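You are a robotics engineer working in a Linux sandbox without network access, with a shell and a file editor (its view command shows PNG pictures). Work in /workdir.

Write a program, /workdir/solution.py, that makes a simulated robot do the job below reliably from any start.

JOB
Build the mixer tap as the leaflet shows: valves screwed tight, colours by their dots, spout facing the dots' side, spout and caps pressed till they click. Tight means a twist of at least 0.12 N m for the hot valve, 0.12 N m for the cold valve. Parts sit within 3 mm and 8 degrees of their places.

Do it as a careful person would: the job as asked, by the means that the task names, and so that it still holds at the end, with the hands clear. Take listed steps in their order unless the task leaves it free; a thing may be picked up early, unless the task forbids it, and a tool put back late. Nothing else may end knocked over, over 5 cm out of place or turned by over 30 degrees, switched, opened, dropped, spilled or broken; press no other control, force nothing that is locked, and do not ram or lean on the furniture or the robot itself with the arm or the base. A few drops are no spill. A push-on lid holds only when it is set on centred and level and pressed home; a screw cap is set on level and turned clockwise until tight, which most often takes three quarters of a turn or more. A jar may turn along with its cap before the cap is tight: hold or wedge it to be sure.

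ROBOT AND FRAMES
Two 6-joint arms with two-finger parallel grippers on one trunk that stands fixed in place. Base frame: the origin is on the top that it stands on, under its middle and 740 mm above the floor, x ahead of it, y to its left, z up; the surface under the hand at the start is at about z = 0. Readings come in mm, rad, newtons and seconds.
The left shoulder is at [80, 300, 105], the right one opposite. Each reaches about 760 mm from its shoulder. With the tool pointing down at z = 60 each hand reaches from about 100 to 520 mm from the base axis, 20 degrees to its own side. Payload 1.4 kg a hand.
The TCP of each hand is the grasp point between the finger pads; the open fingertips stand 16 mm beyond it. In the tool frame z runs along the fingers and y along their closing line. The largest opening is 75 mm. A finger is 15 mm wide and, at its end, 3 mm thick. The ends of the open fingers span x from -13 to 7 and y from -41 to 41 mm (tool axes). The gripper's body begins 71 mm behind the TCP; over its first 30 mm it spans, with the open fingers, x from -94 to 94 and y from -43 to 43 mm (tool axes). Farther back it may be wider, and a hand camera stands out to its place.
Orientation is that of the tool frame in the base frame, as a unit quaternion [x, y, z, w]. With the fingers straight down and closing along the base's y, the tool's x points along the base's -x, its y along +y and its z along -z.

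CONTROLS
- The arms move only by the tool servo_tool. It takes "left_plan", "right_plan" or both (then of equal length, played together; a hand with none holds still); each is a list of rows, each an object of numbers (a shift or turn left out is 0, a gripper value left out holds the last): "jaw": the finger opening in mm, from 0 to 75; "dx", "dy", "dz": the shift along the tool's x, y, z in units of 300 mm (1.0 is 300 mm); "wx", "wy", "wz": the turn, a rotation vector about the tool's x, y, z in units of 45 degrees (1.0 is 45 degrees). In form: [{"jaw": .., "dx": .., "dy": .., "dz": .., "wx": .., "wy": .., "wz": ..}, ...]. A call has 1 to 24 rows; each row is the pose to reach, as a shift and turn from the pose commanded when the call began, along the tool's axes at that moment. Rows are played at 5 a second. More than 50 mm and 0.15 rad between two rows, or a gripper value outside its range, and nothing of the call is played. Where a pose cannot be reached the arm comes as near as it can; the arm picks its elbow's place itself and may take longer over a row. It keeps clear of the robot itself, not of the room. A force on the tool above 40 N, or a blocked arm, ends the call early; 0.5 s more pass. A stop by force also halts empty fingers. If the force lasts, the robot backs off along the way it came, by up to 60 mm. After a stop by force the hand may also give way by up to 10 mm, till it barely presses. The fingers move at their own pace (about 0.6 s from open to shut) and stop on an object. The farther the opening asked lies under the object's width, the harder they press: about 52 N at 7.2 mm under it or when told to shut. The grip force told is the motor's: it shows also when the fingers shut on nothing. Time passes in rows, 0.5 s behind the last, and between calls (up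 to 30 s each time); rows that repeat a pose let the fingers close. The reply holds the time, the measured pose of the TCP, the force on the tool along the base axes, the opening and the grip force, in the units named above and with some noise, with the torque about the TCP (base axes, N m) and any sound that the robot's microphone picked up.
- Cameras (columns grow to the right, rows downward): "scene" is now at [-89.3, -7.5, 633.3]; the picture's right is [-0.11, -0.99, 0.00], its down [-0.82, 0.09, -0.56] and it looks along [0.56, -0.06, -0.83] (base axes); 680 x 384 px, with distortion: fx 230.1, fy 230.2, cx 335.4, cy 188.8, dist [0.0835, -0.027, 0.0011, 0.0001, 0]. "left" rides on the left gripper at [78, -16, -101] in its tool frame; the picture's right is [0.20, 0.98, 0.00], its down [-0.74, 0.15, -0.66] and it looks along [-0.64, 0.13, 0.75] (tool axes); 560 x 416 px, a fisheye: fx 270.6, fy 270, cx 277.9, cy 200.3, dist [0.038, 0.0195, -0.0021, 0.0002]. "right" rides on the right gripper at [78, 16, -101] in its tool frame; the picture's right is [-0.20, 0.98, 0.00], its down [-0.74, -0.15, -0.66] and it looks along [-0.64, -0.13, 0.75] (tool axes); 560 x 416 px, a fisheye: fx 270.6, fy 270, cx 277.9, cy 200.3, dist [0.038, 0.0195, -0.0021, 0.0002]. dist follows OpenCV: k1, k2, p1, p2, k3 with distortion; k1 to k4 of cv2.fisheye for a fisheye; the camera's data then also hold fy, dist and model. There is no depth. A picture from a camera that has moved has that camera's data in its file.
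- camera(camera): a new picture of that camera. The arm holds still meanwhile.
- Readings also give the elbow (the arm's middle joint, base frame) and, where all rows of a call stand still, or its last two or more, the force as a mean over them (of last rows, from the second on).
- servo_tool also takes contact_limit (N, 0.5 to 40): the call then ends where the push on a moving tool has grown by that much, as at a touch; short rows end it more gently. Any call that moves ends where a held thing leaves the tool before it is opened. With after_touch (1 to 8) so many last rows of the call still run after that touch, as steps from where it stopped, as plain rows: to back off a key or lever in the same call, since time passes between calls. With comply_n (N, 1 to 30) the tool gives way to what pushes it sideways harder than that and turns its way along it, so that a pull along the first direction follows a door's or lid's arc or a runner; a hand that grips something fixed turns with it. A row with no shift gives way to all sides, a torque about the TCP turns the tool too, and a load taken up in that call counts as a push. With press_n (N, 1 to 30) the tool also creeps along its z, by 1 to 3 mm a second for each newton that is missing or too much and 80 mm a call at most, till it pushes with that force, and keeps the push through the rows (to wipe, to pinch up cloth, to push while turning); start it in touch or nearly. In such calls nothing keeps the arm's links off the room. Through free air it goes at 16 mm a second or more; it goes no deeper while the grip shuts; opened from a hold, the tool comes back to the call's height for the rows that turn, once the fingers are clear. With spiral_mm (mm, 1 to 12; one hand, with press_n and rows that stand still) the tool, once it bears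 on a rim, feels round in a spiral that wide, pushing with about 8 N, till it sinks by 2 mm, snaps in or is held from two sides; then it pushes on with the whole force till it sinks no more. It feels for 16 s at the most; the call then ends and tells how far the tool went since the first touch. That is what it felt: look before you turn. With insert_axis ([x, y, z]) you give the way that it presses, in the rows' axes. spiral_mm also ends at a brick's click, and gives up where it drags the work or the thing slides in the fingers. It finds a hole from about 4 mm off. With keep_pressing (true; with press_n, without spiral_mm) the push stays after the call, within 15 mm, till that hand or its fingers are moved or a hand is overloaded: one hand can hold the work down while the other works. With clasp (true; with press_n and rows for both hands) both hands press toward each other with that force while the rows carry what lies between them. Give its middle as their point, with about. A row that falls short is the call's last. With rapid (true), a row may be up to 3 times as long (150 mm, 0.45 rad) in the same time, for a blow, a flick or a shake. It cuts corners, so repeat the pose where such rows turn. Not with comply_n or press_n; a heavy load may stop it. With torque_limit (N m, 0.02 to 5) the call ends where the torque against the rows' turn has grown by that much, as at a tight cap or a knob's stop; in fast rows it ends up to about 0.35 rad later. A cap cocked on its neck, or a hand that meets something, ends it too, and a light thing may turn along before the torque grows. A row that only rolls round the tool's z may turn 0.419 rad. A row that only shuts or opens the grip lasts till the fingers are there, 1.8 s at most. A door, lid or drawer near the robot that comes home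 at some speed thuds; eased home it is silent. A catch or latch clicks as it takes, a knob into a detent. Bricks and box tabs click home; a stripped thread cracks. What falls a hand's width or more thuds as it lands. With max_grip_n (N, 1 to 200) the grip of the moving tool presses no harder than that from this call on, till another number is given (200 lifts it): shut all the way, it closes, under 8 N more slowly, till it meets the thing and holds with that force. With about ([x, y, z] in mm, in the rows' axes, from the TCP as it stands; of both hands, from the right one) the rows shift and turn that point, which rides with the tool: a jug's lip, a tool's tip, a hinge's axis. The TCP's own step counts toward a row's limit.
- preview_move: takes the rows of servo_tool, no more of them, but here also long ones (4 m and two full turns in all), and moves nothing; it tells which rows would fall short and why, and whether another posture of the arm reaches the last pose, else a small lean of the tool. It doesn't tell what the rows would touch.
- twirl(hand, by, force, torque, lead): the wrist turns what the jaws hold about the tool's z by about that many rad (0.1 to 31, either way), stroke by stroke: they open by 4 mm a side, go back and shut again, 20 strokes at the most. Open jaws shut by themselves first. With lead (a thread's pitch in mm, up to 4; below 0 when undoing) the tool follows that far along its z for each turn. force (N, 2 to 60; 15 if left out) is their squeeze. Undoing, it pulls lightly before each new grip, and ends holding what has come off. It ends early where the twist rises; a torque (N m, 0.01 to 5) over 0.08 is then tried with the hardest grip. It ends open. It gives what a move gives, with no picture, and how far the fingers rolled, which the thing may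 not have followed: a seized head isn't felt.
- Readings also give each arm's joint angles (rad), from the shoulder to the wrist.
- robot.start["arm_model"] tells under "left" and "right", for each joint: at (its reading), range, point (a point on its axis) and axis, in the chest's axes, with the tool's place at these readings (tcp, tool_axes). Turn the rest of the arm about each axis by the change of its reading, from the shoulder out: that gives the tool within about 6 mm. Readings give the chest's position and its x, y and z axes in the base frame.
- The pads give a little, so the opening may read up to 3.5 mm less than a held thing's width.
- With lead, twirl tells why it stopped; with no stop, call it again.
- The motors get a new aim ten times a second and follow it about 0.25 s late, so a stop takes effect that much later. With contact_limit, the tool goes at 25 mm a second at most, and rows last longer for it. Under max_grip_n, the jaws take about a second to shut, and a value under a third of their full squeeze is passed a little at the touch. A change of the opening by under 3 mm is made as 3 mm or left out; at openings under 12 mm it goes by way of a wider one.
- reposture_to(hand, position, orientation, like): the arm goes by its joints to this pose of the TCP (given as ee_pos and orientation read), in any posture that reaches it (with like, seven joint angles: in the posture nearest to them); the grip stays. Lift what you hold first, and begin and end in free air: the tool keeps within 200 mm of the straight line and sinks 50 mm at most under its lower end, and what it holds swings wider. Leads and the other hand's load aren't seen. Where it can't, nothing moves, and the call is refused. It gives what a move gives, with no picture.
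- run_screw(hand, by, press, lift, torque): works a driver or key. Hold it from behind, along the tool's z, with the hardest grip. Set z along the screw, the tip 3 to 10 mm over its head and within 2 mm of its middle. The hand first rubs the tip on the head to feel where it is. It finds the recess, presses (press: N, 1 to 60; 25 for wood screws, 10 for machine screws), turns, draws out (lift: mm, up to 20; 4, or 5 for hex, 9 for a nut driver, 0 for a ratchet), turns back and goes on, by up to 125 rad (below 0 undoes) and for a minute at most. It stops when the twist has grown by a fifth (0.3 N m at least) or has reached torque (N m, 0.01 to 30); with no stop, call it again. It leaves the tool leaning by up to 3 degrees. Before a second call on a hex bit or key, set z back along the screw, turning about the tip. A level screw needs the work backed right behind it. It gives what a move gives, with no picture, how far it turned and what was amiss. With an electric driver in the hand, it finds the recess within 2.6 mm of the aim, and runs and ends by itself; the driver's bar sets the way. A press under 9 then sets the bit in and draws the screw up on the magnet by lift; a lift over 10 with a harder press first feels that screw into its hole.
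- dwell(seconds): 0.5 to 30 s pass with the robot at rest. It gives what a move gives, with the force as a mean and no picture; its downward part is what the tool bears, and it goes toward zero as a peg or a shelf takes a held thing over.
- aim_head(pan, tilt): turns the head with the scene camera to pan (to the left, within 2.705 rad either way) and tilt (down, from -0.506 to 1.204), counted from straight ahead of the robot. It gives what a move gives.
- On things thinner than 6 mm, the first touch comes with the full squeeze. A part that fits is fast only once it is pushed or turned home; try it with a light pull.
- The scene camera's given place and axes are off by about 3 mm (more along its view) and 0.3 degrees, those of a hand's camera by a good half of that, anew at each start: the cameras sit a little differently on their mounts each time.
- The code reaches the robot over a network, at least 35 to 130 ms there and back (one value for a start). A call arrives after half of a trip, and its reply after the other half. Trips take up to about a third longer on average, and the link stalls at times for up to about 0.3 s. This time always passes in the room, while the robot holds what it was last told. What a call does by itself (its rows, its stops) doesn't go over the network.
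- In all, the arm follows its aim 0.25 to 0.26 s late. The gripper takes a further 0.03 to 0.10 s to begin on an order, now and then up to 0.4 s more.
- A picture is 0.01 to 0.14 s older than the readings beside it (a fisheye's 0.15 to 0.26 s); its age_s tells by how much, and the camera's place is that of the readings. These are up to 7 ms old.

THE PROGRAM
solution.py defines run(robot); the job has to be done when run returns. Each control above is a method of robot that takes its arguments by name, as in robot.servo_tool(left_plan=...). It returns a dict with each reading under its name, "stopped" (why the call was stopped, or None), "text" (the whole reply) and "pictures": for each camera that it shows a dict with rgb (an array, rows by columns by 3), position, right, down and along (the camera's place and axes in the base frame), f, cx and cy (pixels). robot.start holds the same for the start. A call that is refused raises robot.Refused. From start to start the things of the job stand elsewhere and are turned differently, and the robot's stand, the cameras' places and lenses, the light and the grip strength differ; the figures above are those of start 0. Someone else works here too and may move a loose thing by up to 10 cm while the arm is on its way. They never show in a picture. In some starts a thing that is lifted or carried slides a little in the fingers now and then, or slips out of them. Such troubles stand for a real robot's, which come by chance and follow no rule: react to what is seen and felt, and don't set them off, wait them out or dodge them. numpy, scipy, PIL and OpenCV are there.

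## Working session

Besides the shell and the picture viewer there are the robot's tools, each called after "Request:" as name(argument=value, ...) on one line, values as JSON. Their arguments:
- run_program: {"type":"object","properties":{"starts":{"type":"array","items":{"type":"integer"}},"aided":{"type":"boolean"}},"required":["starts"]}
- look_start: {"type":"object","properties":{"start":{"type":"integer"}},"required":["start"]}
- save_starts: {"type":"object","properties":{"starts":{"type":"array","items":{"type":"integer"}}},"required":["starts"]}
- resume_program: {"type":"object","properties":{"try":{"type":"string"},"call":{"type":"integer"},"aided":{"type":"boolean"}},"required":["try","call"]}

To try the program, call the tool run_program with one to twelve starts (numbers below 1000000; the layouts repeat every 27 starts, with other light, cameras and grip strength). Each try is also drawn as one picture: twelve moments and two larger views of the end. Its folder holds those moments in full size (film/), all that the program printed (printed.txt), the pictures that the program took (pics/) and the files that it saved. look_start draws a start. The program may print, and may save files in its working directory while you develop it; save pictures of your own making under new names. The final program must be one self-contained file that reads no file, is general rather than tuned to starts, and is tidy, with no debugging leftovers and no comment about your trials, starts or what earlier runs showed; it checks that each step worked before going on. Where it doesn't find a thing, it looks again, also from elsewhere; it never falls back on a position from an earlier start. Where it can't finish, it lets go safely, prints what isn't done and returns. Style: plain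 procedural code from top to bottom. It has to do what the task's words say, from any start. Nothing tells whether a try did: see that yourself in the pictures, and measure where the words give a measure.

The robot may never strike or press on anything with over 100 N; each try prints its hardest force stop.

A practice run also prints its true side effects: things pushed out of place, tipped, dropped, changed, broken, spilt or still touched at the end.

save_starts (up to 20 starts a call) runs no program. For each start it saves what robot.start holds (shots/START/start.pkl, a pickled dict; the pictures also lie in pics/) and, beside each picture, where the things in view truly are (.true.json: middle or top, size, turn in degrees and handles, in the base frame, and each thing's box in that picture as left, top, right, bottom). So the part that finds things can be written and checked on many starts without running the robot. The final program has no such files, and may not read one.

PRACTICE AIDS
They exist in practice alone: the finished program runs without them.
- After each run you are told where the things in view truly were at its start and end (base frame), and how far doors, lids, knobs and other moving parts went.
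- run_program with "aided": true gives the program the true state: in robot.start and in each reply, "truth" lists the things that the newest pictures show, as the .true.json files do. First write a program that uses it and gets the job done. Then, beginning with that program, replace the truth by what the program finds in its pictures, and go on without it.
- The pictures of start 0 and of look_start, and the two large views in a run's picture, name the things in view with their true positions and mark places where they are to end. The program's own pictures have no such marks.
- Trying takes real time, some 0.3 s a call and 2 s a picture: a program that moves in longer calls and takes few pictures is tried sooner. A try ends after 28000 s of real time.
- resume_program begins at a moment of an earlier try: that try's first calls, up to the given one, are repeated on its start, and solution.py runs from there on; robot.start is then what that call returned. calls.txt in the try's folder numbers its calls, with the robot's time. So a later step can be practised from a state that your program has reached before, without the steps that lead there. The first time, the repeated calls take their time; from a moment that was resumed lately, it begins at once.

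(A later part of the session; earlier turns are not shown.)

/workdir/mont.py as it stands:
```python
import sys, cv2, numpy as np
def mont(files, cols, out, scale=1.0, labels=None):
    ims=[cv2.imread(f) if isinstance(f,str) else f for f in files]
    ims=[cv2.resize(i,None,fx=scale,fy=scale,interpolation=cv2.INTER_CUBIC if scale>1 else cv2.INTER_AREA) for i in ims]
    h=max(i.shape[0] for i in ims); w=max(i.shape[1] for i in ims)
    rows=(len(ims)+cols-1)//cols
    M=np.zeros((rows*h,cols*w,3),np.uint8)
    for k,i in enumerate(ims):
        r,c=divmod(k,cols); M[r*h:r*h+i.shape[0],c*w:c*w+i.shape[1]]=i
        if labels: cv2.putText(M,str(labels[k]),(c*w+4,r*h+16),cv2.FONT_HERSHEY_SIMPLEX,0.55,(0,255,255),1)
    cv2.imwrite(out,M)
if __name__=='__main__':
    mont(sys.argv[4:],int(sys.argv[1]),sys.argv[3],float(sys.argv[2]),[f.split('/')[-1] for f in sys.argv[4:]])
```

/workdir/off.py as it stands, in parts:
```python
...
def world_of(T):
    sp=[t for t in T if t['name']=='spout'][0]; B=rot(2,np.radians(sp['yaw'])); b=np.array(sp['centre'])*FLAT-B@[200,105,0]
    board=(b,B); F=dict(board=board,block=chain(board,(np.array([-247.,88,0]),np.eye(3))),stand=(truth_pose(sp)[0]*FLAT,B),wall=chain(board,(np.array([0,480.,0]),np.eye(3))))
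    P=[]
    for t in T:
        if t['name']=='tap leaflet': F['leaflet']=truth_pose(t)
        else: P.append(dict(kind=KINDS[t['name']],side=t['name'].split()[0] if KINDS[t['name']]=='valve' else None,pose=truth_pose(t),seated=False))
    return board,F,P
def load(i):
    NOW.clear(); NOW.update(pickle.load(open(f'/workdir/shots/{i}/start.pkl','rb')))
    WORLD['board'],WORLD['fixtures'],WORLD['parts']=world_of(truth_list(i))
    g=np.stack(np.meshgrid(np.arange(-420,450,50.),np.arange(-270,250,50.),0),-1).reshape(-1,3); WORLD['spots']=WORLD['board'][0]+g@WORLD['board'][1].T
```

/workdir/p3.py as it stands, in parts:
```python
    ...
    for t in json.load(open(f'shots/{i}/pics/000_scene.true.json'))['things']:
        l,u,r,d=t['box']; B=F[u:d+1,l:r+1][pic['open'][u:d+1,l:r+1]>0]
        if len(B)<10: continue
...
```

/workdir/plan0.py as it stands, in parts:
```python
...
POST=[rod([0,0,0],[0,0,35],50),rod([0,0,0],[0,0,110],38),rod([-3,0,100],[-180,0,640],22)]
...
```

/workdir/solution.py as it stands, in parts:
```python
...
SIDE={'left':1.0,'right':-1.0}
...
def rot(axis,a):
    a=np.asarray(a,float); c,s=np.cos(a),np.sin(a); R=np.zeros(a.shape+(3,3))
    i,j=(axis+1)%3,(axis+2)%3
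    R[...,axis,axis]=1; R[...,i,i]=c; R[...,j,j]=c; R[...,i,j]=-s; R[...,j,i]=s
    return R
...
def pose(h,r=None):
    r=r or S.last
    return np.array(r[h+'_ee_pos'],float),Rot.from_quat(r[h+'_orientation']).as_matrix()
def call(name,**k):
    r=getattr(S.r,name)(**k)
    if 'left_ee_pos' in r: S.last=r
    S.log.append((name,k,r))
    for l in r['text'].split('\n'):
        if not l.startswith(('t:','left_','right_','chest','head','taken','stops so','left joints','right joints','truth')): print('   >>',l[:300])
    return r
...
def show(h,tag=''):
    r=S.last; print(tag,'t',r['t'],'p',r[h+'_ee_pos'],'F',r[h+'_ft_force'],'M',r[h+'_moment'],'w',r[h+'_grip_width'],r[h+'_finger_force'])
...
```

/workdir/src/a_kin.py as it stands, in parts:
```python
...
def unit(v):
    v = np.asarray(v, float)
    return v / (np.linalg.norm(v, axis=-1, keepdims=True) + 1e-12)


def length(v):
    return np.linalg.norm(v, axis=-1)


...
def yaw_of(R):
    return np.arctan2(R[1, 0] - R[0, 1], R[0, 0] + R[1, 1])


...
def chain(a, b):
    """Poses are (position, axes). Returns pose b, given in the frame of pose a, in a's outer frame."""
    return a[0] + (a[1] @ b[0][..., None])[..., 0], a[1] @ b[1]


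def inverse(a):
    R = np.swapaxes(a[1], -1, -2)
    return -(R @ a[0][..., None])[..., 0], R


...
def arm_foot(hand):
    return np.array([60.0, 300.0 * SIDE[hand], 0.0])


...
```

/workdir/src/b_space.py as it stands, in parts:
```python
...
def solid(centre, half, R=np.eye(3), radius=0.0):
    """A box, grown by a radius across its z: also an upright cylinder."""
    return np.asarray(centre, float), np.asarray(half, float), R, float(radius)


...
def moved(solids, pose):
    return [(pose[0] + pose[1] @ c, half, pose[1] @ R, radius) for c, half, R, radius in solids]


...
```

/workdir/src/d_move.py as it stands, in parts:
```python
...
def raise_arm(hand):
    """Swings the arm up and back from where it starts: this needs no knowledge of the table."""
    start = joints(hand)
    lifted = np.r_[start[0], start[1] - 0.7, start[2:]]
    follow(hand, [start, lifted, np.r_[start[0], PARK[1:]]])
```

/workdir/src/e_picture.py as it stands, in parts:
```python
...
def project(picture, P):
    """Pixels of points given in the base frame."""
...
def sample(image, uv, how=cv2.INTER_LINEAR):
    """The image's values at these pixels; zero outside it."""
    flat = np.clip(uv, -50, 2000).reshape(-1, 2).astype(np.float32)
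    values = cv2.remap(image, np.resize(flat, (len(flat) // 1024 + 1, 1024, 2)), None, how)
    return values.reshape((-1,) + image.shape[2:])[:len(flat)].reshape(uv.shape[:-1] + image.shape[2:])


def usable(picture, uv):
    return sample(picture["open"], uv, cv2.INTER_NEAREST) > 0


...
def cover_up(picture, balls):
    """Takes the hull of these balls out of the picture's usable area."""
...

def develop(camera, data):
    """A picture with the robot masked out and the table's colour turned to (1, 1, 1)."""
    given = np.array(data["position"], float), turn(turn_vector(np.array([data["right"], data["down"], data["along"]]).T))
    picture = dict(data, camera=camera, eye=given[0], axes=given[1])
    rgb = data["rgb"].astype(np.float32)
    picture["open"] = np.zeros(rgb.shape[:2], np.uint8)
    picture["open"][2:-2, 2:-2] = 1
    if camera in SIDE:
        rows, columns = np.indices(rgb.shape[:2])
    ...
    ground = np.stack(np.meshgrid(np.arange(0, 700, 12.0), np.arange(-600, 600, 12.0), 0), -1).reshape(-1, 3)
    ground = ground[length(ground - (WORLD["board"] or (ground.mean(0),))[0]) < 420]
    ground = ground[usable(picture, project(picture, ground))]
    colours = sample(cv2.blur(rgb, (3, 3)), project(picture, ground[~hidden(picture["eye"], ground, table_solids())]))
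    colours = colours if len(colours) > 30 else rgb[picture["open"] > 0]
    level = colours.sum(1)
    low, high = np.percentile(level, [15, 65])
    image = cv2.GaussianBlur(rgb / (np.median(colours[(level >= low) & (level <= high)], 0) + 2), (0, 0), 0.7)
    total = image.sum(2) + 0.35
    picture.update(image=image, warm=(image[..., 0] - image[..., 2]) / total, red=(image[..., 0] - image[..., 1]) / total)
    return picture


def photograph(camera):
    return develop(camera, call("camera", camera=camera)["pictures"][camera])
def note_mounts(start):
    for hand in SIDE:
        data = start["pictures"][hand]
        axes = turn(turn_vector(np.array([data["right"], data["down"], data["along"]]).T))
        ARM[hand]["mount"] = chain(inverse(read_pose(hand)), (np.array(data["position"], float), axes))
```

View /workdir/v/a.png

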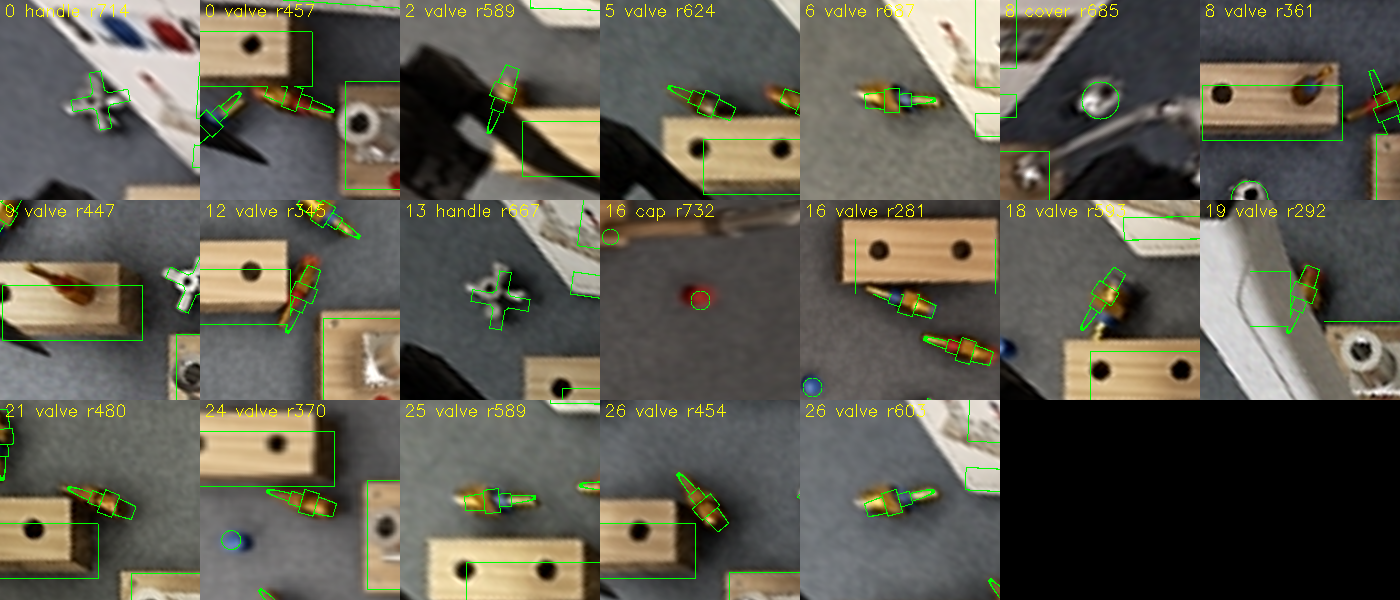

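```bash
cd /workdir && sed -i "s/        l,u,r,d=t\['box'\];/        if 'box' not in t: continue\n        l,u,r,d=t['box'];/" p3.py && python3 p3.py
```

```text
valve cover    57 warm[-0.    0.01  0.03  0.04  0.06] red[0.   0.01 0.01 0.02 0.03] lum[1.42 1.66 1.8  2.02 2.16]
cross handle   57 warm[-0.02  0.01  0.03  0.04  0.06] red[-0.    0.01  0.01  0.02  0.03] lum[1.16 1.57 1.68 1.88 2.18]
brass          58 warm[0.14 0.24 0.35 0.41 0.45] red[0.05 0.09 0.15 0.22 0.37] lum[0.26 0.63 0.83 1.09 1.59]
hot valve      30 warm[0.32 0.43 0.49 0.54 0.64] red[0.2  0.32 0.4  0.48 0.58] lum[0.13 0.25 0.33 0.55 0.76]
red            30 warm[0.47 0.49 0.51 0.55 0.63] red[0.45 0.48 0.5  0.53 0.6 ] lum[0.57 0.78 0.87 0.97 1.07]
cold valve     28 warm[-0.3  -0.24 -0.1  -0.01  0.01] red[-0.09 -0.07 -0.01 -0.    0.01] lum[0.31 0.52 0.76 1.02 1.35]
spout          30 warm[0.02 0.04 0.11 0.16 0.17] red[0.01 0.02 0.05 0.08 0.09] lum[1.3  1.46 1.56 1.69 2.17]
tap leaflet    17 warm[-0.    0.01  0.02  0.04  0.06] red[0.   0.01 0.01 0.02 0.03] lum[1.96 2.27 2.37 2.78 2.88]
wood           149 warm[0.12 0.14 0.15 0.17 0.19] red[0.05 0.06 0.07 0.08 0.09] lum[1.08 1.24 1.41 1.57 1.73]
table          319 warm[-0.02 -0.01 -0.01 -0.    0.04] red[-0.01 -0.   -0.    0.    0.02] lum[0.46 1.   1.27 1.51 1.7 ]
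blue           20 warm[-0.39 -0.33 -0.29 -0.24 -0.17] red[-0.12 -0.1  -0.09 -0.08 -0.05] lum[0.28 0.36 0.57 0.8  1.21]
```

View /workdir/v/a.png

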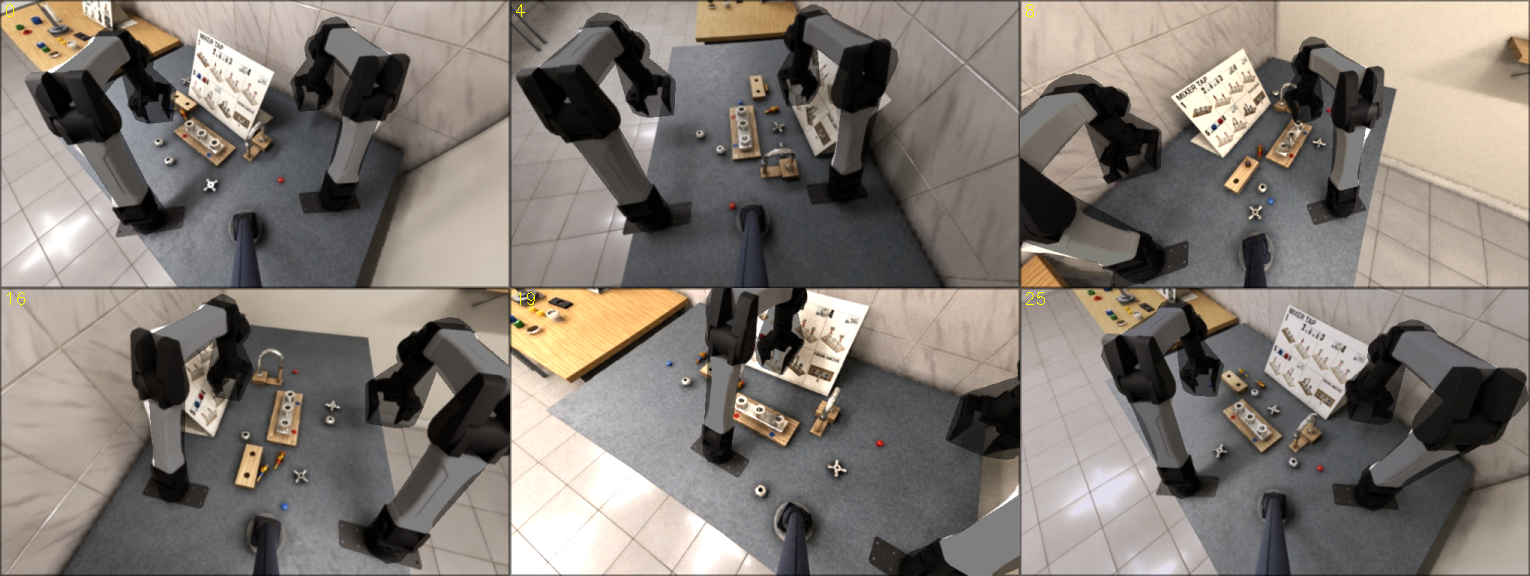

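```bash
cd /workdir && python3 - <<'EOF'
s=open('src/e_picture.py').read()
s=s.replace('''    total = image.sum(2) + 0.35
    picture.update(image=image, warm=(image[..., 0] - image[..., 2]) / total, red=(image[..., 0] - image[..., 1]) / total)
    return picture
''','''    total = image.sum(2) + 0.35
    warm, red = (image[..., 0] - image[..., 2]) / total, (image[..., 0] - image[..., 1]) / total
    picture.update(image=image, warm=warm, red=red)
    picture["stuff"] = stuff_maps(picture, image.mean(2), warm, red)
    return picture
''')
s=s.replace('''def develop(camera, data):''','''def ramp(values, low, high):
    return np.clip((values - low) / (high - low), 0, 1)


def stuff_maps(picture, level, warm, red):
    """How much each pixel looks like each material, from 0 to 1. Brightness counts against the table nearby."""
    small, spread = level[::4, ::4], picture["f"] * 12 / max(picture["eye"][2], 150)
    grey = (np.abs(cv2.blur(warm, (5, 5))) < 0.03)[::4, ::4] & (picture["open"][::4, ::4] > 0)
    shade = np.ones_like(small)
    for low, high in ((0.5, 1.8), (0.7, 1.35), (0.8, 1.2)):
        weight = (grey & (small > low * shade) & (small < high * shade)).astype(np.float32)
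        shade = (cv2.GaussianBlur(weight * small, (0, 0), spread) + 0.004 * shade) / (cv2.GaussianBlur(weight, (0, 0), spread) + 0.004)
    bright = level / cv2.resize(shade, level.shape[::-1])
    light, dark, plain = ramp(bright, 1.12, 1.35), ramp(bright, 0.5, 0.3), ramp(np.abs(warm), 0.13, 0.08)
    ruddy = ramp(red - 0.55 * warm, 0.02, 0.1) * ramp(red, 0.12, 0.25)
    return dict(table=ramp(np.abs(warm), 0.07, 0.035) * (1 - light) * (1 - dark), metal=np.maximum(light, 0.6 * dark) * plain,
                paper=ramp(bright, 1.2, 1.5) * plain, wood=ramp(warm, 0.06, 0.11) * ramp(warm, 0.3, 0.22), red=ruddy,
                brass=ramp(warm, 0.12, 0.24) * (1 - ruddy), blue=ramp(warm, -0.04, -0.13))


def develop(camera, data):''')
open('src/e_picture.py','w').write(s)
EOF
cat > src/f_search.py <<'EOF'
# ------------------------------------------------------------------ coarse search by material

def patch(xs, ys, z):
    return np.stack(np.meshgrid(xs, ys, float(z)), -1).reshape(-1, 3)


def circle(radius, z, count, first=0.0):
    a = first + np.linspace(0, 2 * np.pi, count, endpoint=False)
    return np.c_[radius * np.cos(a), radius * np.sin(a), np.full(count, float(z))]


def frame(half_x, half_y, count):
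    return np.vstack([patch(np.linspace(-half_x, half_x, count), [-half_y, half_y], 0),
                      patch([-half_x, half_x], [-half_y / 2, half_y / 2], 0)])


def on_leaflet(xs, heights):
    return np.vstack([patch(xs, [-96.5 + 0.505 * z], z) for z in heights])


# Groups of (material, weight, points) about a thing's middle. A lying valve points its stem along x.
PATTERNS = {
    "board": [("wood", 0.4, np.vstack([patch([-128, -105, -45, -15, 15, 45, 105, 128], [-46], 15),
                                       patch(np.linspace(-128, 128, 6), [47], 15), patch([-126, 126], [-20, 20], 15)])),
              ("table", 0.3, frame(146, 66, 7)), ("red", 0.15, circle(3, 15, 3) + [-75, -41, 0]),
              ("blue", 0.15, circle(3, 15, 3) + [75, -41, 0])],
    "leaflet": [("paper", 0.5, on_leaflet(np.linspace(-202, 202, 11), [6])), ("paper", 0.15, on_leaflet([-204, 204], [50, 110, 170])),
                ("table", 0.25, patch(np.linspace(-200, 200, 9), [-104], 0)), ("table", 0.1, on_leaflet([-219, 219], [6, 30]))],
    "block": [("wood", 0.65, np.vstack([patch([-64, -37, -12, 12, 37, 64], [-21, 21], 26), patch([-62, 0, 62], [0], 26)])),
              ("table", 0.35, frame(84, 41, 5))],
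    "stand": [("wood", 0.35, patch([-24, 0, 24], [-24, 24], 26)), ("wood", 0.2, patch([-14, 14], [-55, -75, -104], 7)),
              ("wood", 0.15, np.array([[0, -94, 26], [0, -94, 50]])),
              ("table", 0.3, np.vstack([patch([-44, 44], [-15, 15], 0), patch([-32, 32], [-65, -100], 0), patch([0], [44, -124], 0)]))],
    "cover": [("metal", 0.6, np.vstack([circle(12, 20, 8), circle(14, 10, 8)])), ("table", 0.4, circle(29, 10, 12))],
    "handle": [("metal", 0.6, np.vstack([circle(r, 10, 4) for r in (8, 15, 21, 25)])),
               ("table", 0.3, np.vstack([circle(r, 10, 4, np.pi / 4) for r in (23, 29)])), ("table", 0.1, circle(38, 10, 8))],
    "hot cap": [("red", 0.8, circle(4, 10, 5)), ("table", 0.2, circle(18, 6, 8))],
    "cold cap": [("blue", 0.8, circle(4, 10, 5)), ("table", 0.2, circle(18, 6, 8))],
    "valve": [("brass", 0.45, np.vstack([patch([-29, -20], [-4, 4], 14), patch([-12, -5], [-7, 0, 7], 14)])),
              ("brass", 0.2, patch([16, 23, 30], [0], 7)), ("table", 0.15, patch([14, 26], [-13, 13], 7)),
              ("table", 0.2, np.vstack([patch([-25, -8], [-20, 20], 10), patch([-45, 44], [0], 10)]))],
}
SEARCH_TURNS = {"board": (360, 4), "leaflet": (360, 3), "block": (180, 4), "stand": (360, 5), "handle": (90, 10), "valve": (360, 10)}


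def cover_solids(picture, solids):
    """The picture without the areas where these solids show."""
    picture = dict(picture, open=picture["open"].copy())
    for centre, half, R, radius in solids:
        corners = np.vstack([patch([-half[0], half[0]], [-half[1], half[1]], z) for z in (-half[2], half[2])])
        P = centre + (corners[:, None] + circle(radius, 0, 8)).reshape(-1, 3) @ R.T
        cover_up(picture, np.c_[P, np.full(len(P), 3.0)])
    return picture


def evidence(pictures, P, material):
    """From 1 where the points show this material to -1 where they don't; 0 where no picture sees them."""
    total, seen = 0, 0
    for picture in pictures:
        uv = project(picture, P)
        known = usable(picture, uv)
        total, seen = total + known * (2 * sample(picture["stuff"][material], uv) - 1), seen + known
    return (total / np.maximum(seen, 1)).astype(np.float32)


def locate(pictures, name, centre, extent, step, yaws=None, count=1):
    """The best places of a pattern within a square of the table, as pairs of score and pose."""
    pattern = PATTERNS[name]
    yaws = np.radians(np.arange(0, *SEARCH_TURNS.get(name, (1, 1)))) if yaws is None else yaws
    inner = int(extent / step)
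    pad = int(max(length(points[:, :2]).max() for _, _, points in pattern) / step) + 2
    ticks = np.arange(-inner - pad, inner + pad + 1) * step
    grid = np.stack(np.meshgrid(centre[0] + ticks, centre[1] + ticks, 0, indexing="ij"), -1)[:, :, 0]
    layers = {(material, z) for material, _, points in pattern for z in points[:, 2]}
    maps = {(material, z): evidence(pictures, grid + z * UP, material) for material, z in layers}
    size = 2 * inner + 1
    best, best_yaw = np.full((size, size), -9, np.float32), np.zeros((size, size))
    for yaw in yaws:
        score = np.zeros((size, size), np.float32)
        for material, weight, points in pattern:
            cells = np.round((points @ rot(2, yaw).T)[:, :2] / step).astype(int) + pad
            score += weight / len(points) * sum(maps[material, z][i:i + size, j:j + size] for (i, j), z in zip(cells, points[:, 2]))
        best_yaw[score > best] = yaw
        best = np.maximum(best, score)
    best, found = cv2.GaussianBlur(best, (0, 0), 0.7), []
    for _ in range(count):
        i, j = np.unravel_index(best.argmax(), best.shape)
        found.append((float(best[i, j]), (grid[i + pad, j + pad], rot(2, best_yaw[i, j]))))
        cv2.circle(best, (int(j), int(i)), int(min(0.6 * pad, extent / step / 2)), -9, -1)
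    return found


EOF
cat > e10.py <<'EOF'
import pickle
def run(robot):
    NOW.update(robot.start,robot=robot); note_mounts(robot.start); out=[dict(NOW,robot=None)]
    for h in SIDE: raise_arm(h)
    for pan,tilt in((None,None),(-.65,.95),(0,.95),(.65,.95)):
        if pan is not None: call('aim_head',pan=pan,tilt=tilt)
        call('camera',camera='scene'); out.append(dict(NOW,robot=None))
    pickle.dump(out,open('scene.pkl','wb'))
EOF
cat src/[a-y]_*.py e10.py > solution.py
```

```text
(no output)
```

Request:
run_program(starts=[0,4,8,11,12,16,19,23,24], aided=true)

```text
start 0: the program ran to its end; ended at 13 s after 9 calls; force stops 0; side effects: none; picture: runs/023_start0/film.png
truly, at the start (base frame, mm): valve cover middle [269.0, 278.0, 13.0], turned -43.0 degrees; cross handle middle [773.0, 263.0, 9.0], turned 146.0 degrees; valve cover middle [363.0, 332.0, 13.0], turned 164.0 degrees; cross handle middle [153.0, 114.0, 9.0], turned 32.0 degrees; hot valve middle [514.0, 249.0, 11.0], turned -153.0 degrees; index cap middle [148.0, -147.0, 6.0], turned 49.0 degrees; cold valve middle [562.0, 321.0, 11.0], turned -90.0 degrees; index cap middle [496.0, 410.0, 6.0], turned -43.0 degrees; spout middle [295.0, -69.0, 88.0], turned -135.0 degrees; tap leaflet middle [565.0, 35.0, 133.0], turned -139.0 degrees
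truly, at the end (base frame, mm): valve cover middle [269.0, 278.0, 13.0], turned -43.0 degrees; cross handle middle [773.0, 263.0, 9.0], turned 146.0 degrees; valve cover middle [363.0, 332.0, 13.0], turned 164.0 degrees; cross handle middle [153.0, 114.0, 9.0], turned 32.0 degrees; hot valve middle [514.0, 249.0, 11.0], turned -153.0 degrees; index cap middle [148.0, -147.0, 6.0], turned 49.0 degrees; cold valve middle [562.0, 321.0, 11.0], turned -90.0 degrees; index cap middle [496.0, 410.0, 6.0], turned -43.0 degrees; spout middle [295.0, -69.0, 88.0], turned -135.0 degrees

start 4: the program ran to its end; ended at 13 s after 9 calls; force stops 0; side effects: none; picture: runs/023_start4/film.png
truly, at the start (base frame, mm): valve cover middle [361.0, 182.0, 13.0], turned 154.0 degrees; cross handle middle [356.0, -150.0, 9.0], turned -159.0 degrees; valve cover middle [275.0, 101.0, 13.0], turned -24.0 degrees; cross handle middle [246.0, -141.0, 9.0], turned 80.0 degrees; hot valve middle [456.0, -136.0, 11.0], turned 100.0 degrees; index cap middle [57.0, 65.0, 6.0], turned 126.0 degrees; cold valve middle [613.0, -135.0, 11.0], turned 7.0 degrees; index cap middle [530.0, 2.0, 6.0], turned 30.0 degrees; spout middle [160.0, -107.0, 88.0], turned 180.0 degrees; tap leaflet middle [420.0, -340.0, 133.0], turned -174.0 degrees
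truly, at the end (base frame, mm): valve cover middle [361.0, 182.0, 13.0], turned 154.0 degrees; cross handle middle [356.0, -150.0, 9.0], turned -159.0 degrees; valve cover middle [275.0, 101.0, 13.0], turned -24.0 degrees; cross handle middle [246.0, -141.0, 9.0], turned 80.0 degrees; hot valve middle [456.0, -136.0, 11.0], turned 100.0 degrees; index cap middle [57.0, 65.0, 6.0], turned 126.0 degrees; cold valve middle [613.0, -135.0, 11.0], turned 7.0 degrees; index cap middle [530.0, 2.0, 6.0], turned 30.0 degrees; spout middle [160.0, -107.0, 88.0], turned 180.0 degrees; tap leaflet middle [420.0, -340.0, 133.0], turned -174.0 degrees

start 8: the program ran to its end; ended at 13 s after 9 calls; force stops 0; side effects: none; picture: runs/023_start8/film.png
truly, at the start (base frame, mm): valve cover middle [191.0, -62.0, 13.0], turned 42.0 degrees; cross handle middle [114.0, -18.0, 9.0], turned -150.0 degrees; valve cover middle [745.0, -275.0, 13.0], turned 113.0 degrees; cross handle middle [336.0, -363.0, 9.0], turned -33.0 degrees; hot valve middle [354.0, -89.0, 11.0], turned 66.0 degrees; index cap middle [534.0, -511.0, 6.0], turned 28.0 degrees; cold valve middle [297.0, -28.0, 42.0], turned 100.0 degrees; index cap middle [139.0, -81.0, 6.0], turned 37.0 degrees; spout middle [599.0, -306.0, 88.0], turned -45.0 degrees; tap leaflet middle [593.0, -11.0, 133.0], turned -45.0 degrees
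truly, at the end (base frame, mm): valve cover middle [191.0, -62.0, 13.0], turned 42.0 degrees; cross handle middle [114.0, -18.0, 9.0], turned -150.0 degrees; valve cover middle [745.0, -275.0, 13.0], turned 113.0 degrees; cross handle middle [336.0, -363.0, 9.0], turned -33.0 degrees; hot valve middle [354.0, -89.0, 11.0], turned 66.0 degrees; index cap middle [534.0, -511.0, 6.0], turned 28.0 degrees; cold valve middle [297.0, -28.0, 42.0], turned 100.0 degrees; index cap middle [139.0, -81.0, 6.0], turned 37.0 degrees; spout middle [599.0, -306.0, 88.0], turned -45.0 degrees

start 11: the program ran to its end; ended at 13 s after 9 calls; force stops 0; side effects: none; picture: runs/023_start11/film.png
truly, at the start (base frame, mm): cross handle middle [430.0, 116.0, 9.0], turned -147.0 degrees; valve cover middle [72.0, 74.0, 13.0], turned 128.0 degrees; cross handle middle [241.0, 278.0, 9.0], turned -71.0 degrees; hot valve middle [474.0, 202.0, 11.0], turned -123.0 degrees; index cap middle [135.0, 19.0, 6.0], turned 19.0 degrees; cold valve middle [442.0, 314.0, 11.0], turned 67.0 degrees; index cap middle [473.0, 489.0, 6.0], turned 103.0 degrees; spout middle [260.0, -33.0, 88.0], turned -135.0 degrees; tap leaflet middle [596.0, 46.0, 133.0], turned -139.0 degrees
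truly, at the end (base frame, mm): valve cover middle [608.0, 469.0, 13.0], turned -135.0 degrees; cross handle middle [430.0, 116.0, 9.0], turned -147.0 degrees; valve cover middle [72.0, 74.0, 13.0], turned 128.0 degrees; cross handle middle [241.0, 278.0, 9.0], turned -71.0 degrees; hot valve middle [474.0, 202.0, 11.0], turned -123.0 degrees; index cap middle [135.0, 19.0, 6.0], turned 19.0 degrees; cold valve middle [442.0, 314.0, 11.0], turned 67.0 degrees; index cap middle [473.0, 489.0, 6.0], turned 103.0 degrees; spout middle [260.0, -33.0, 88.0], turned -135.0 degrees

start 12: the program ran to its end; ended at 14 s after 9 calls; force stops 0; side effects: none; picture: runs/023_start12/film.png
truly, at the start (base frame, mm): valve cover middle [289.0, -366.0, 13.0], turned 125.0 degrees; cross handle middle [249.0, -294.0, 9.0], turned 70.0 degrees; valve cover middle [675.0, -396.0, 13.0], turned -9.0 degrees; cross handle middle [585.0, -509.0, 9.0], turned -111.0 degrees; hot valve middle [323.0, -76.0, 11.0], turned -158.0 degrees; index cap middle [551.0, -689.0, 6.0], turned 60.0 degrees; cold valve middle [402.0, -39.0, 11.0], turned -78.0 degrees; index cap middle [232.0, 134.0, 6.0], turned -170.0 degrees; spout middle [599.0, -306.0, 88.0], turned -45.0 degrees; tap leaflet middle [548.0, 49.0, 133.0], turned -39.0 degrees
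truly, at the end (base frame, mm): valve cover middle [675.0, -396.0, 13.0], turned -9.0 degrees; hot valve middle [323.0, -76.0, 11.0], turned -158.0 degrees; cold valve middle [402.0, -39.0, 11.0], turned -78.0 degrees; index cap middle [232.0, 134.0, 6.0], turned -170.0 degrees; spout middle [599.0, -306.0, 88.0], turned -45.0 degrees

start 16: the program ran to its end; ended at 13 s after 9 calls; force stops 0; side effects: none; picture: runs/023_start16/film.png
truly, at the start (base frame, mm): valve cover middle [304.0, 135.0, 13.0], turned 114.0 degrees; cross handle middle [195.0, -82.0, 9.0], turned 60.0 degrees; valve cover middle [452.0, -170.0, 13.0], turned -93.0 degrees; cross handle middle [537.0, -182.0, 9.0], turned 174.0 degrees; hot valve middle [234.0, -4.0, 11.0], turned 163.0 degrees; index cap middle [730.0, -6.0, 6.0], turned 115.0 degrees; cold valve middle [177.0, 44.0, 11.0], turned 161.0 degrees; index cap middle [89.0, -43.0, 6.0], turned 135.0 degrees; spout middle [640.0, 107.0, 88.0], turned 0.0 degrees; tap leaflet middle [487.0, 354.0, 133.0], turned 1.0 degrees
truly, at the end (base frame, mm): valve cover middle [304.0, 135.0, 13.0], turned 114.0 degrees; cross handle middle [195.0, -82.0, 9.0], turned 60.0 degrees; valve cover middle [452.0, -170.0, 13.0], turned -93.0 degrees; cross handle middle [537.0, -182.0, 9.0], turned 174.0 degrees; hot valve middle [234.0, -4.0, 11.0], turned 163.0 degrees; index cap middle [730.0, -6.0, 6.0], turned 115.0 degrees; cold valve middle [177.0, 44.0, 11.0], turned 161.0 degrees; index cap middle [89.0, -43.0, 6.0], turned 135.0 degrees; spout middle [640.0, 107.0, 88.0], turned 0.0 degrees; tap leaflet middle [487.0, 354.0, 133.0], turned 1.0 degrees

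start 19: the program ran to its end; ended at 13 s after 9 calls; force stops 0; side effects: none; picture: runs/023_start19/film.png
truly, at the start (base frame, mm): valve cover middle [240.0, 601.0, 13.0], turned 163.0 degrees; cross handle middle [447.0, 580.0, 9.0], turned 102.0 degrees; valve cover middle [27.0, 119.0, 13.0], turned -149.0 degrees; cross handle middle [213.0, -47.0, 9.0], turned -73.0 degrees; hot valve middle [327.0, 418.0, 11.0], turned 159.0 degrees; index cap middle [374.0, -137.0, 6.0], turned 39.0 degrees; cold valve middle [384.0, 645.0, 11.0], turned 179.0 degrees; index cap middle [287.0, 739.0, 6.0], turned 59.0 degrees; spout middle [357.0, 60.0, 88.0], turned -90.0 degrees; tap leaflet middle [563.0, 303.0, 133.0], turned -87.0 degrees
truly, at the end (base frame, mm): valve cover middle [240.0, 601.0, 13.0], turned 163.0 degrees; cross handle middle [447.0, 580.0, 9.0], turned 102.0 degrees; valve cover middle [27.0, 119.0, 13.0], turned -149.0 degrees; cross handle middle [213.0, -47.0, 9.0], turned -73.0 degrees; hot valve middle [327.0, 418.0, 11.0], turned 159.0 degrees; index cap middle [374.0, -137.0, 6.0], turned 39.0 degrees; cold valve middle [384.0, 645.0, 11.0], turned 179.0 degrees; index cap middle [287.0, 739.0, 6.0], turned 59.0 degrees; spout middle [357.0, 60.0, 88.0], turned -90.0 degrees; tap leaflet middle [563.0, 303.0, 133.0], turned -87.0 degrees

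start 23: the program ran to its end; ended at 13 s after 9 calls; force stops 0; side effects: none; picture: runs/023_start23/film.png
truly, at the start (base frame, mm): valve cover middle [139.0, 516.0, 13.0], turned 179.0 degrees; cross handle middle [-33.0, 482.0, 9.0], turned -53.0 degrees; valve cover middle [150.0, -43.0, 13.0], turned 99.0 degrees; cross handle middle [358.0, -25.0, 9.0], turned -117.0 degrees; hot valve middle [364.0, 358.0, 11.0], turned -154.0 degrees; index cap middle [273.0, 12.0, 6.0], turned -137.0 degrees; cold valve middle [399.0, 534.0, 11.0], turned -139.0 degrees; index cap middle [214.0, 589.0, 6.0], turned -88.0 degrees; spout middle [357.0, 110.0, 88.0], turned -90.0 degrees; tap leaflet middle [582.0, 222.0, 133.0], turned -89.0 degrees
truly, at the end (base frame, mm): valve cover middle [139.0, 516.0, 13.0], turned 179.0 degrees; cross handle middle [-33.0, 482.0, 9.0], turned -53.0 degrees; valve cover middle [150.0, -43.0, 13.0], turned 99.0 degrees; cross handle middle [358.0, -25.0, 9.0], turned -117.0 degrees; hot valve middle [364.0, 358.0, 11.0], turned -154.0 degrees; index cap middle [273.0, 12.0, 6.0], turned -137.0 degrees; cold valve middle [399.0, 534.0, 11.0], turned -139.0 degrees; index cap middle [214.0, 589.0, 6.0], turned -88.0 degrees; spout middle [357.0, 110.0, 88.0], turned -90.0 degrees

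start 24: the program ran to its end; ended at 14 s after 9 calls; force stops 0; side effects: none; picture: runs/023_start24/film.png
truly, at the start (base frame, mm): valve cover middle [192.0, 381.0, 13.0], turned 164.0 degrees; cross handle middle [255.0, 542.0, 9.0], turned 3.0 degrees; valve cover middle [126.0, -73.0, 13.0], turned -8.0 degrees; cross handle middle [331.0, 141.0, 9.0], turned 31.0 degrees; hot valve middle [423.0, 371.0, 11.0], turned 29.0 degrees; index cap middle [-66.0, 85.0, 6.0], turned -144.0 degrees; cold valve middle [354.0, 463.0, 11.0], turned 0.0 degrees; index cap middle [444.0, 448.0, 6.0], turned -147.0 degrees; spout middle [189.0, 37.0, 88.0], turned -135.0 degrees; tap leaflet middle [446.0, 2.0, 133.0], turned -139.0 degrees
truly, at the end (base frame, mm): valve cover middle [192.0, 381.0, 13.0], turned 164.0 degrees; cross handle middle [255.0, 542.0, 9.0], turned 3.0 degrees; valve cover middle [126.0, -73.0, 13.0], turned -8.0 degrees; cross handle middle [331.0, 141.0, 9.0], turned 31.0 degrees; index cap middle [-66.0, 85.0, 6.0], turned -144.0 degrees; spout middle [189.0, 37.0, 88.0], turned -135.0 degrees
```

```bash
cd /workdir
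cat > p4.py <<'EOF'
exec(open('/workdir/off.py').read())
from mont import mont
def find(pics,name,centre,extent,step):
    pose=locate(pics,name,centre,extent,step)[0][1]
    return locate(pics,name,pose[0],14,2,yaw_of(pose[1])+np.radians(np.arange(-6,7)))[0]
ims=[]
for i in map(int,sys.argv[1:]):
    D=pickle.load(open(f'runs/023_start{i}/scene.pkl','rb')); NOW.update(D[0]); note_mounts(D[0]); t0=time.time()
    T={(t['name'],tuple(t['centre'])):t for d in D for t in d['truth']}; tb,TF,TP=world_of(list(T.values()))
    WORLD.update(board=None,fixtures={},parts=[]); pics=[]
    for d in D[2:]: NOW.update(d); pics.append(cover_solids(develop('scene',d['pictures']['scene']),POST+[solid(arm_foot(h),[38,103,3]) for h in SIDE]))
    out=[]
    for name in('board','leaflet','block','stand'):
        sc,pose=find(pics,name,[330,0,0],520,5); e=chain(inverse(TF[name]),pose); out.append(f'{name} {sc:.2f} {e[0][:2].round()} {np.degrees(yaw_of(e[1])):.0f}')
        pics=[cover_solids(p,moved(SOLIDS[name]+(SOLIDS['spout'] if name=='stand' else []),pose)) for p in pics]
    print(i,' | '.join(out),round(time.time()-t0,1)); out=[]
    for name in('valve','cover','handle','hot cap','cold cap'):
        c=locate(pics,name,[330,0,0],800,3,count=4 if ' ' not in name else 2); s=name+':'
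        for sc,pose in c:
            mid=lambda p:p['pose'][0]+35*p['pose'][1][:,2]*(p['kind']=='valve'); n=min(TP,key=lambda p:length((mid(p)-pose[0])[:2])); d=length((mid(n)-pose[0])[:2])
            s+=f" {sc:.2f}"+(f"({n['kind'][:3] if n['kind'] not in name else ''}{d:.0f}"+(f",{np.degrees(np.arccos(unit(n['pose'][1][:,2]*FLAT+1e-6)@pose[1][:,0])):.0f}d" if name=='valve' else '')+")" if d<30 else 'X')
        out.append(s)
    print('    ',' | '.join(out),round(time.time()-t0,1))
    g=np.stack(np.meshgrid(np.arange(800,-200,-4.),np.arange(800,-800,-4.),10,indexing='ij'),-1)[:,:,0]
    E={m:np.clip(evidence(pics,g,m),0,1) for m in('table','metal','brass','red','blue')}
    ims.append(np.clip(sum(E[m][...,None]*c for m,c in(('table',[70,70,70]),('metal',[0,255,0]),('brass',[0,220,255]),('red',[0,0,255]),('blue',[255,80,0]))),0,255).astype(np.uint8))
mont(ims,3,'v/a.png',1.2,sys.argv[1:])
EOF
python3 p4.py 0 4 8 11 12 16 19 23 24
```

```text
0 board 0.75 [-4. -4.] 0 | leaflet 0.74 [-9.  1.] -2 | block 0.69 [453.  20.] -95 | stand 0.55 [-391.  -52.] -77 0.5
     valve: 0.52(10,7d) 0.40X 0.37X 0.33X | cover: 0.68X 0.57X 0.56X 0.54X | handle: 0.61(3) 0.55X 0.54X 0.47X | hot cap: 0.93(3) 0.37(val6) | cold cap: 0.86(4) 0.41(13) 1.2
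4 board 0.58 [-2. -5.] 1 | leaflet 0.74 [-1. -2.] -0 | block 0.63 [12. -2.] -179 | stand 0.77 [ 8. -4.] -6 0.5
     valve: 0.45(8,0d) 0.36(23,140d) 0.34X 0.31X | cover: 0.56X 0.56X 0.49X 0.49X | handle: 0.58(5) 0.55(4) 0.48X 0.45X | hot cap: 0.86(5) 0.25(val10) | cold cap: 0.83(4) 0.46(11) 1.2
8 board 0.86 [-4.  2.] -0 | leaflet 0.92 [-6.  3.] -0 | block 0.78 [2. 4.] 175 | stand 0.75 [-28.   0.] 14 0.5
     valve: 0.69(2,94d) 0.47X 0.45X 0.45X | cover: 0.72(2) 0.54(3) 0.52X 0.51X | handle: 0.77(0) 0.71(3) 0.47(cov5) 0.46X | hot cap: 0.86(13) 0.76(val6) | cold cap: 0.96(3) 0.24(14) 1.1
11 board 0.79 [-4. -3.] 0 | leaflet 0.85 [-11.   1.] 0 | block 0.70 [451.  21.] -95 | stand 0.55 [-393.  -73.] -91 0.5
     valve: 0.37X 0.36(13,153d) 0.36X 0.32(19,67d) | cover: 0.66X 0.60(5) 0.55X 0.52X | handle: 0.74(9) 0.56X 0.55X 0.51X | hot cap: 0.94(2) 0.48(val5) | cold cap: 0.89(4) 0.73(14) 1.1
12 board 0.38 [-7. 10.] -0 | leaflet 0.93 [-9. 11.] -0 | block 0.77 [-11.  13.] -178 | stand 0.78 [-19.  11.] 5 0.5
     valve: 0.44(9,2d) 0.42X 0.42(14,2d) 0.37X | cover: 0.49X 0.49X 0.48X 0.48X | handle: 0.63(17) 0.47X 0.43X 0.43X | hot cap: 0.43(val7) 0.12X | cold cap: 0.90(7) 0.17(15) 1.2
16 board 0.84 [5. 1.] 1 | leaflet 0.81 [ 217. -821.] 179 | block 0.83 [-12.   5.] 1 | stand 0.77 [2. 6.] 5 0.5
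     valve: 0.80(3,3d) 0.54(4,1d) 0.48X 0.47(29,139d) | cover: 0.73(9) 0.73(10) 0.56X 0.54X | handle: 0.73(9) 0.66(3) 0.54X 0.50X | hot cap: 0.83(3) 0.69(val4) | cold cap: 0.98(1) 0.49(val5) 1.3
19 board 0.89 [0. 0.] 0 | leaflet 0.84 [-2. -2.] -1 | block 0.47 [448.  10.] 101 | stand 0.46 [-405.  -67.] -119 0.5
     valve: 0.51(9,9d) 0.42X 0.23X 0.21X | cover: 0.75(1) 0.60(2) 0.55X 0.55X | handle: 0.70(1) 0.50X 0.49X 0.44X | hot cap: 0.89(5) 0.65(val10) | cold cap: 0.90(11) 0.81(4) 1.3
23 board 0.80 [2. 0.] 1 | leaflet 0.90 [ 3. -1.] -1 | block 0.56 [456.  10.] -99 | stand 0.43 [-387.  -87.] -155 0.5
     valve: 0.68(2,4d) 0.43X 0.22X 0.20X | cover: 0.70(4) 0.55X 0.54X 0.51X | handle: 0.72(1) 0.51X 0.50X 0.49X | hot cap: 0.89(3) 0.70(val6) | cold cap: 0.91(7) 0.55(19) 1.2
24 board 0.15 [ 114. -179.] -162 | leaflet 0.61 [-0.  6.] 1 | block 0.53 [454.  25.] -96 | stand 0.31 [-465.  -59.] 95 0.6
     valve: 0.30X 0.30X 0.29X 0.29X | cover: 0.85(6) 0.59X 0.57X 0.54X | handle: 0.56X 0.49X 0.47X 0.45X | hot cap: 0.95(3) 0.14X | cold cap: 0.24(9) 0.14X 1.3
```

View /workdir/v/a.png

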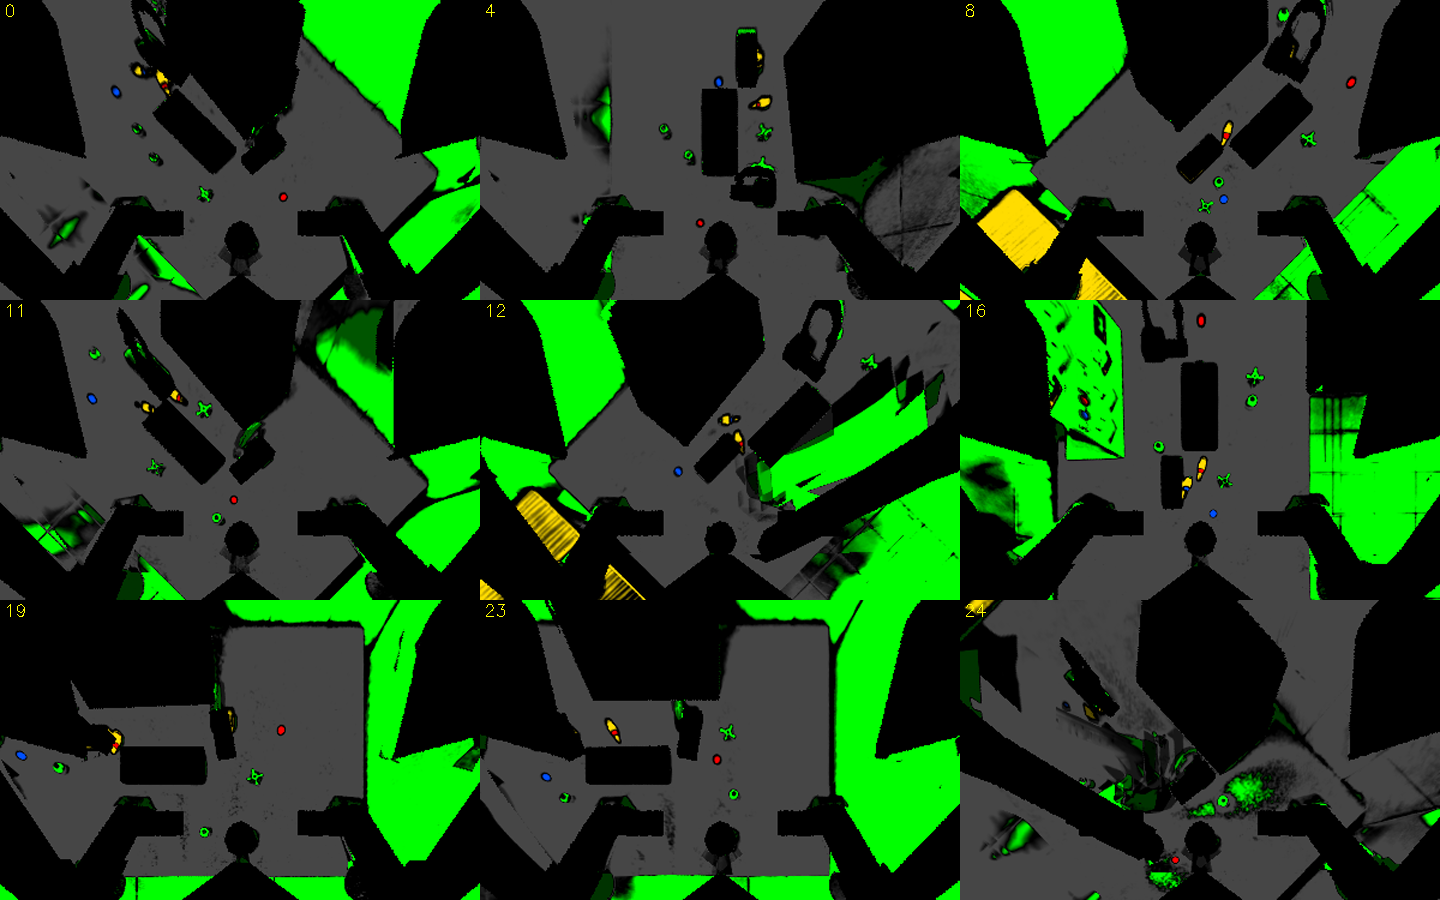

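```bash
cd /workdir && cat > p5.py <<'EOF'
exec(open('/workdir/off.py').read())
from mont import mont
ims=[]
for i,k in((23,2),(0,2),(8,2),(24,3)):
    D=pickle.load(open(f'runs/023_start{i}/scene.pkl','rb')); NOW.update(D[0]); note_mounts(D[0])
    T={(t['name'],tuple(t['centre'])):t for d in D for t in d['truth']}; tb,TF,TP=world_of(list(T.values()))
    NOW.update(D[k]); p=develop('scene',D[k]['pictures']['scene']); im=p['rgb'][...,::-1].copy()
    def line(a,b,c):
        P=tb[0]+np.linspace(a,b,60)@tb[1].T; P=P[unit(P-p['eye'])@p['axes'][:,2]>.5]
        for u in project(p,P): cv2.circle(im,tuple(u.astype(int).tolist()),1,c,-1)
    line([677,-370,0],[677,480,0],(0,255,0)); line([-600,480,0],[900,480,0],(0,255,0)); line([-600,-370,0],[677,-370,0],(0,255,0))
    for x,c in((800,(0,0,255)),(1000,(255,0,0))): line([x,480,-300],[x,480,500],c); line([x,-1500,-740],[x,480,-740],c)
    ims.append(im)
mont(ims,2,'v/a.png',1,[23,0,8,24])
EOF
python3 p5.py
```

```text
(no output)
```

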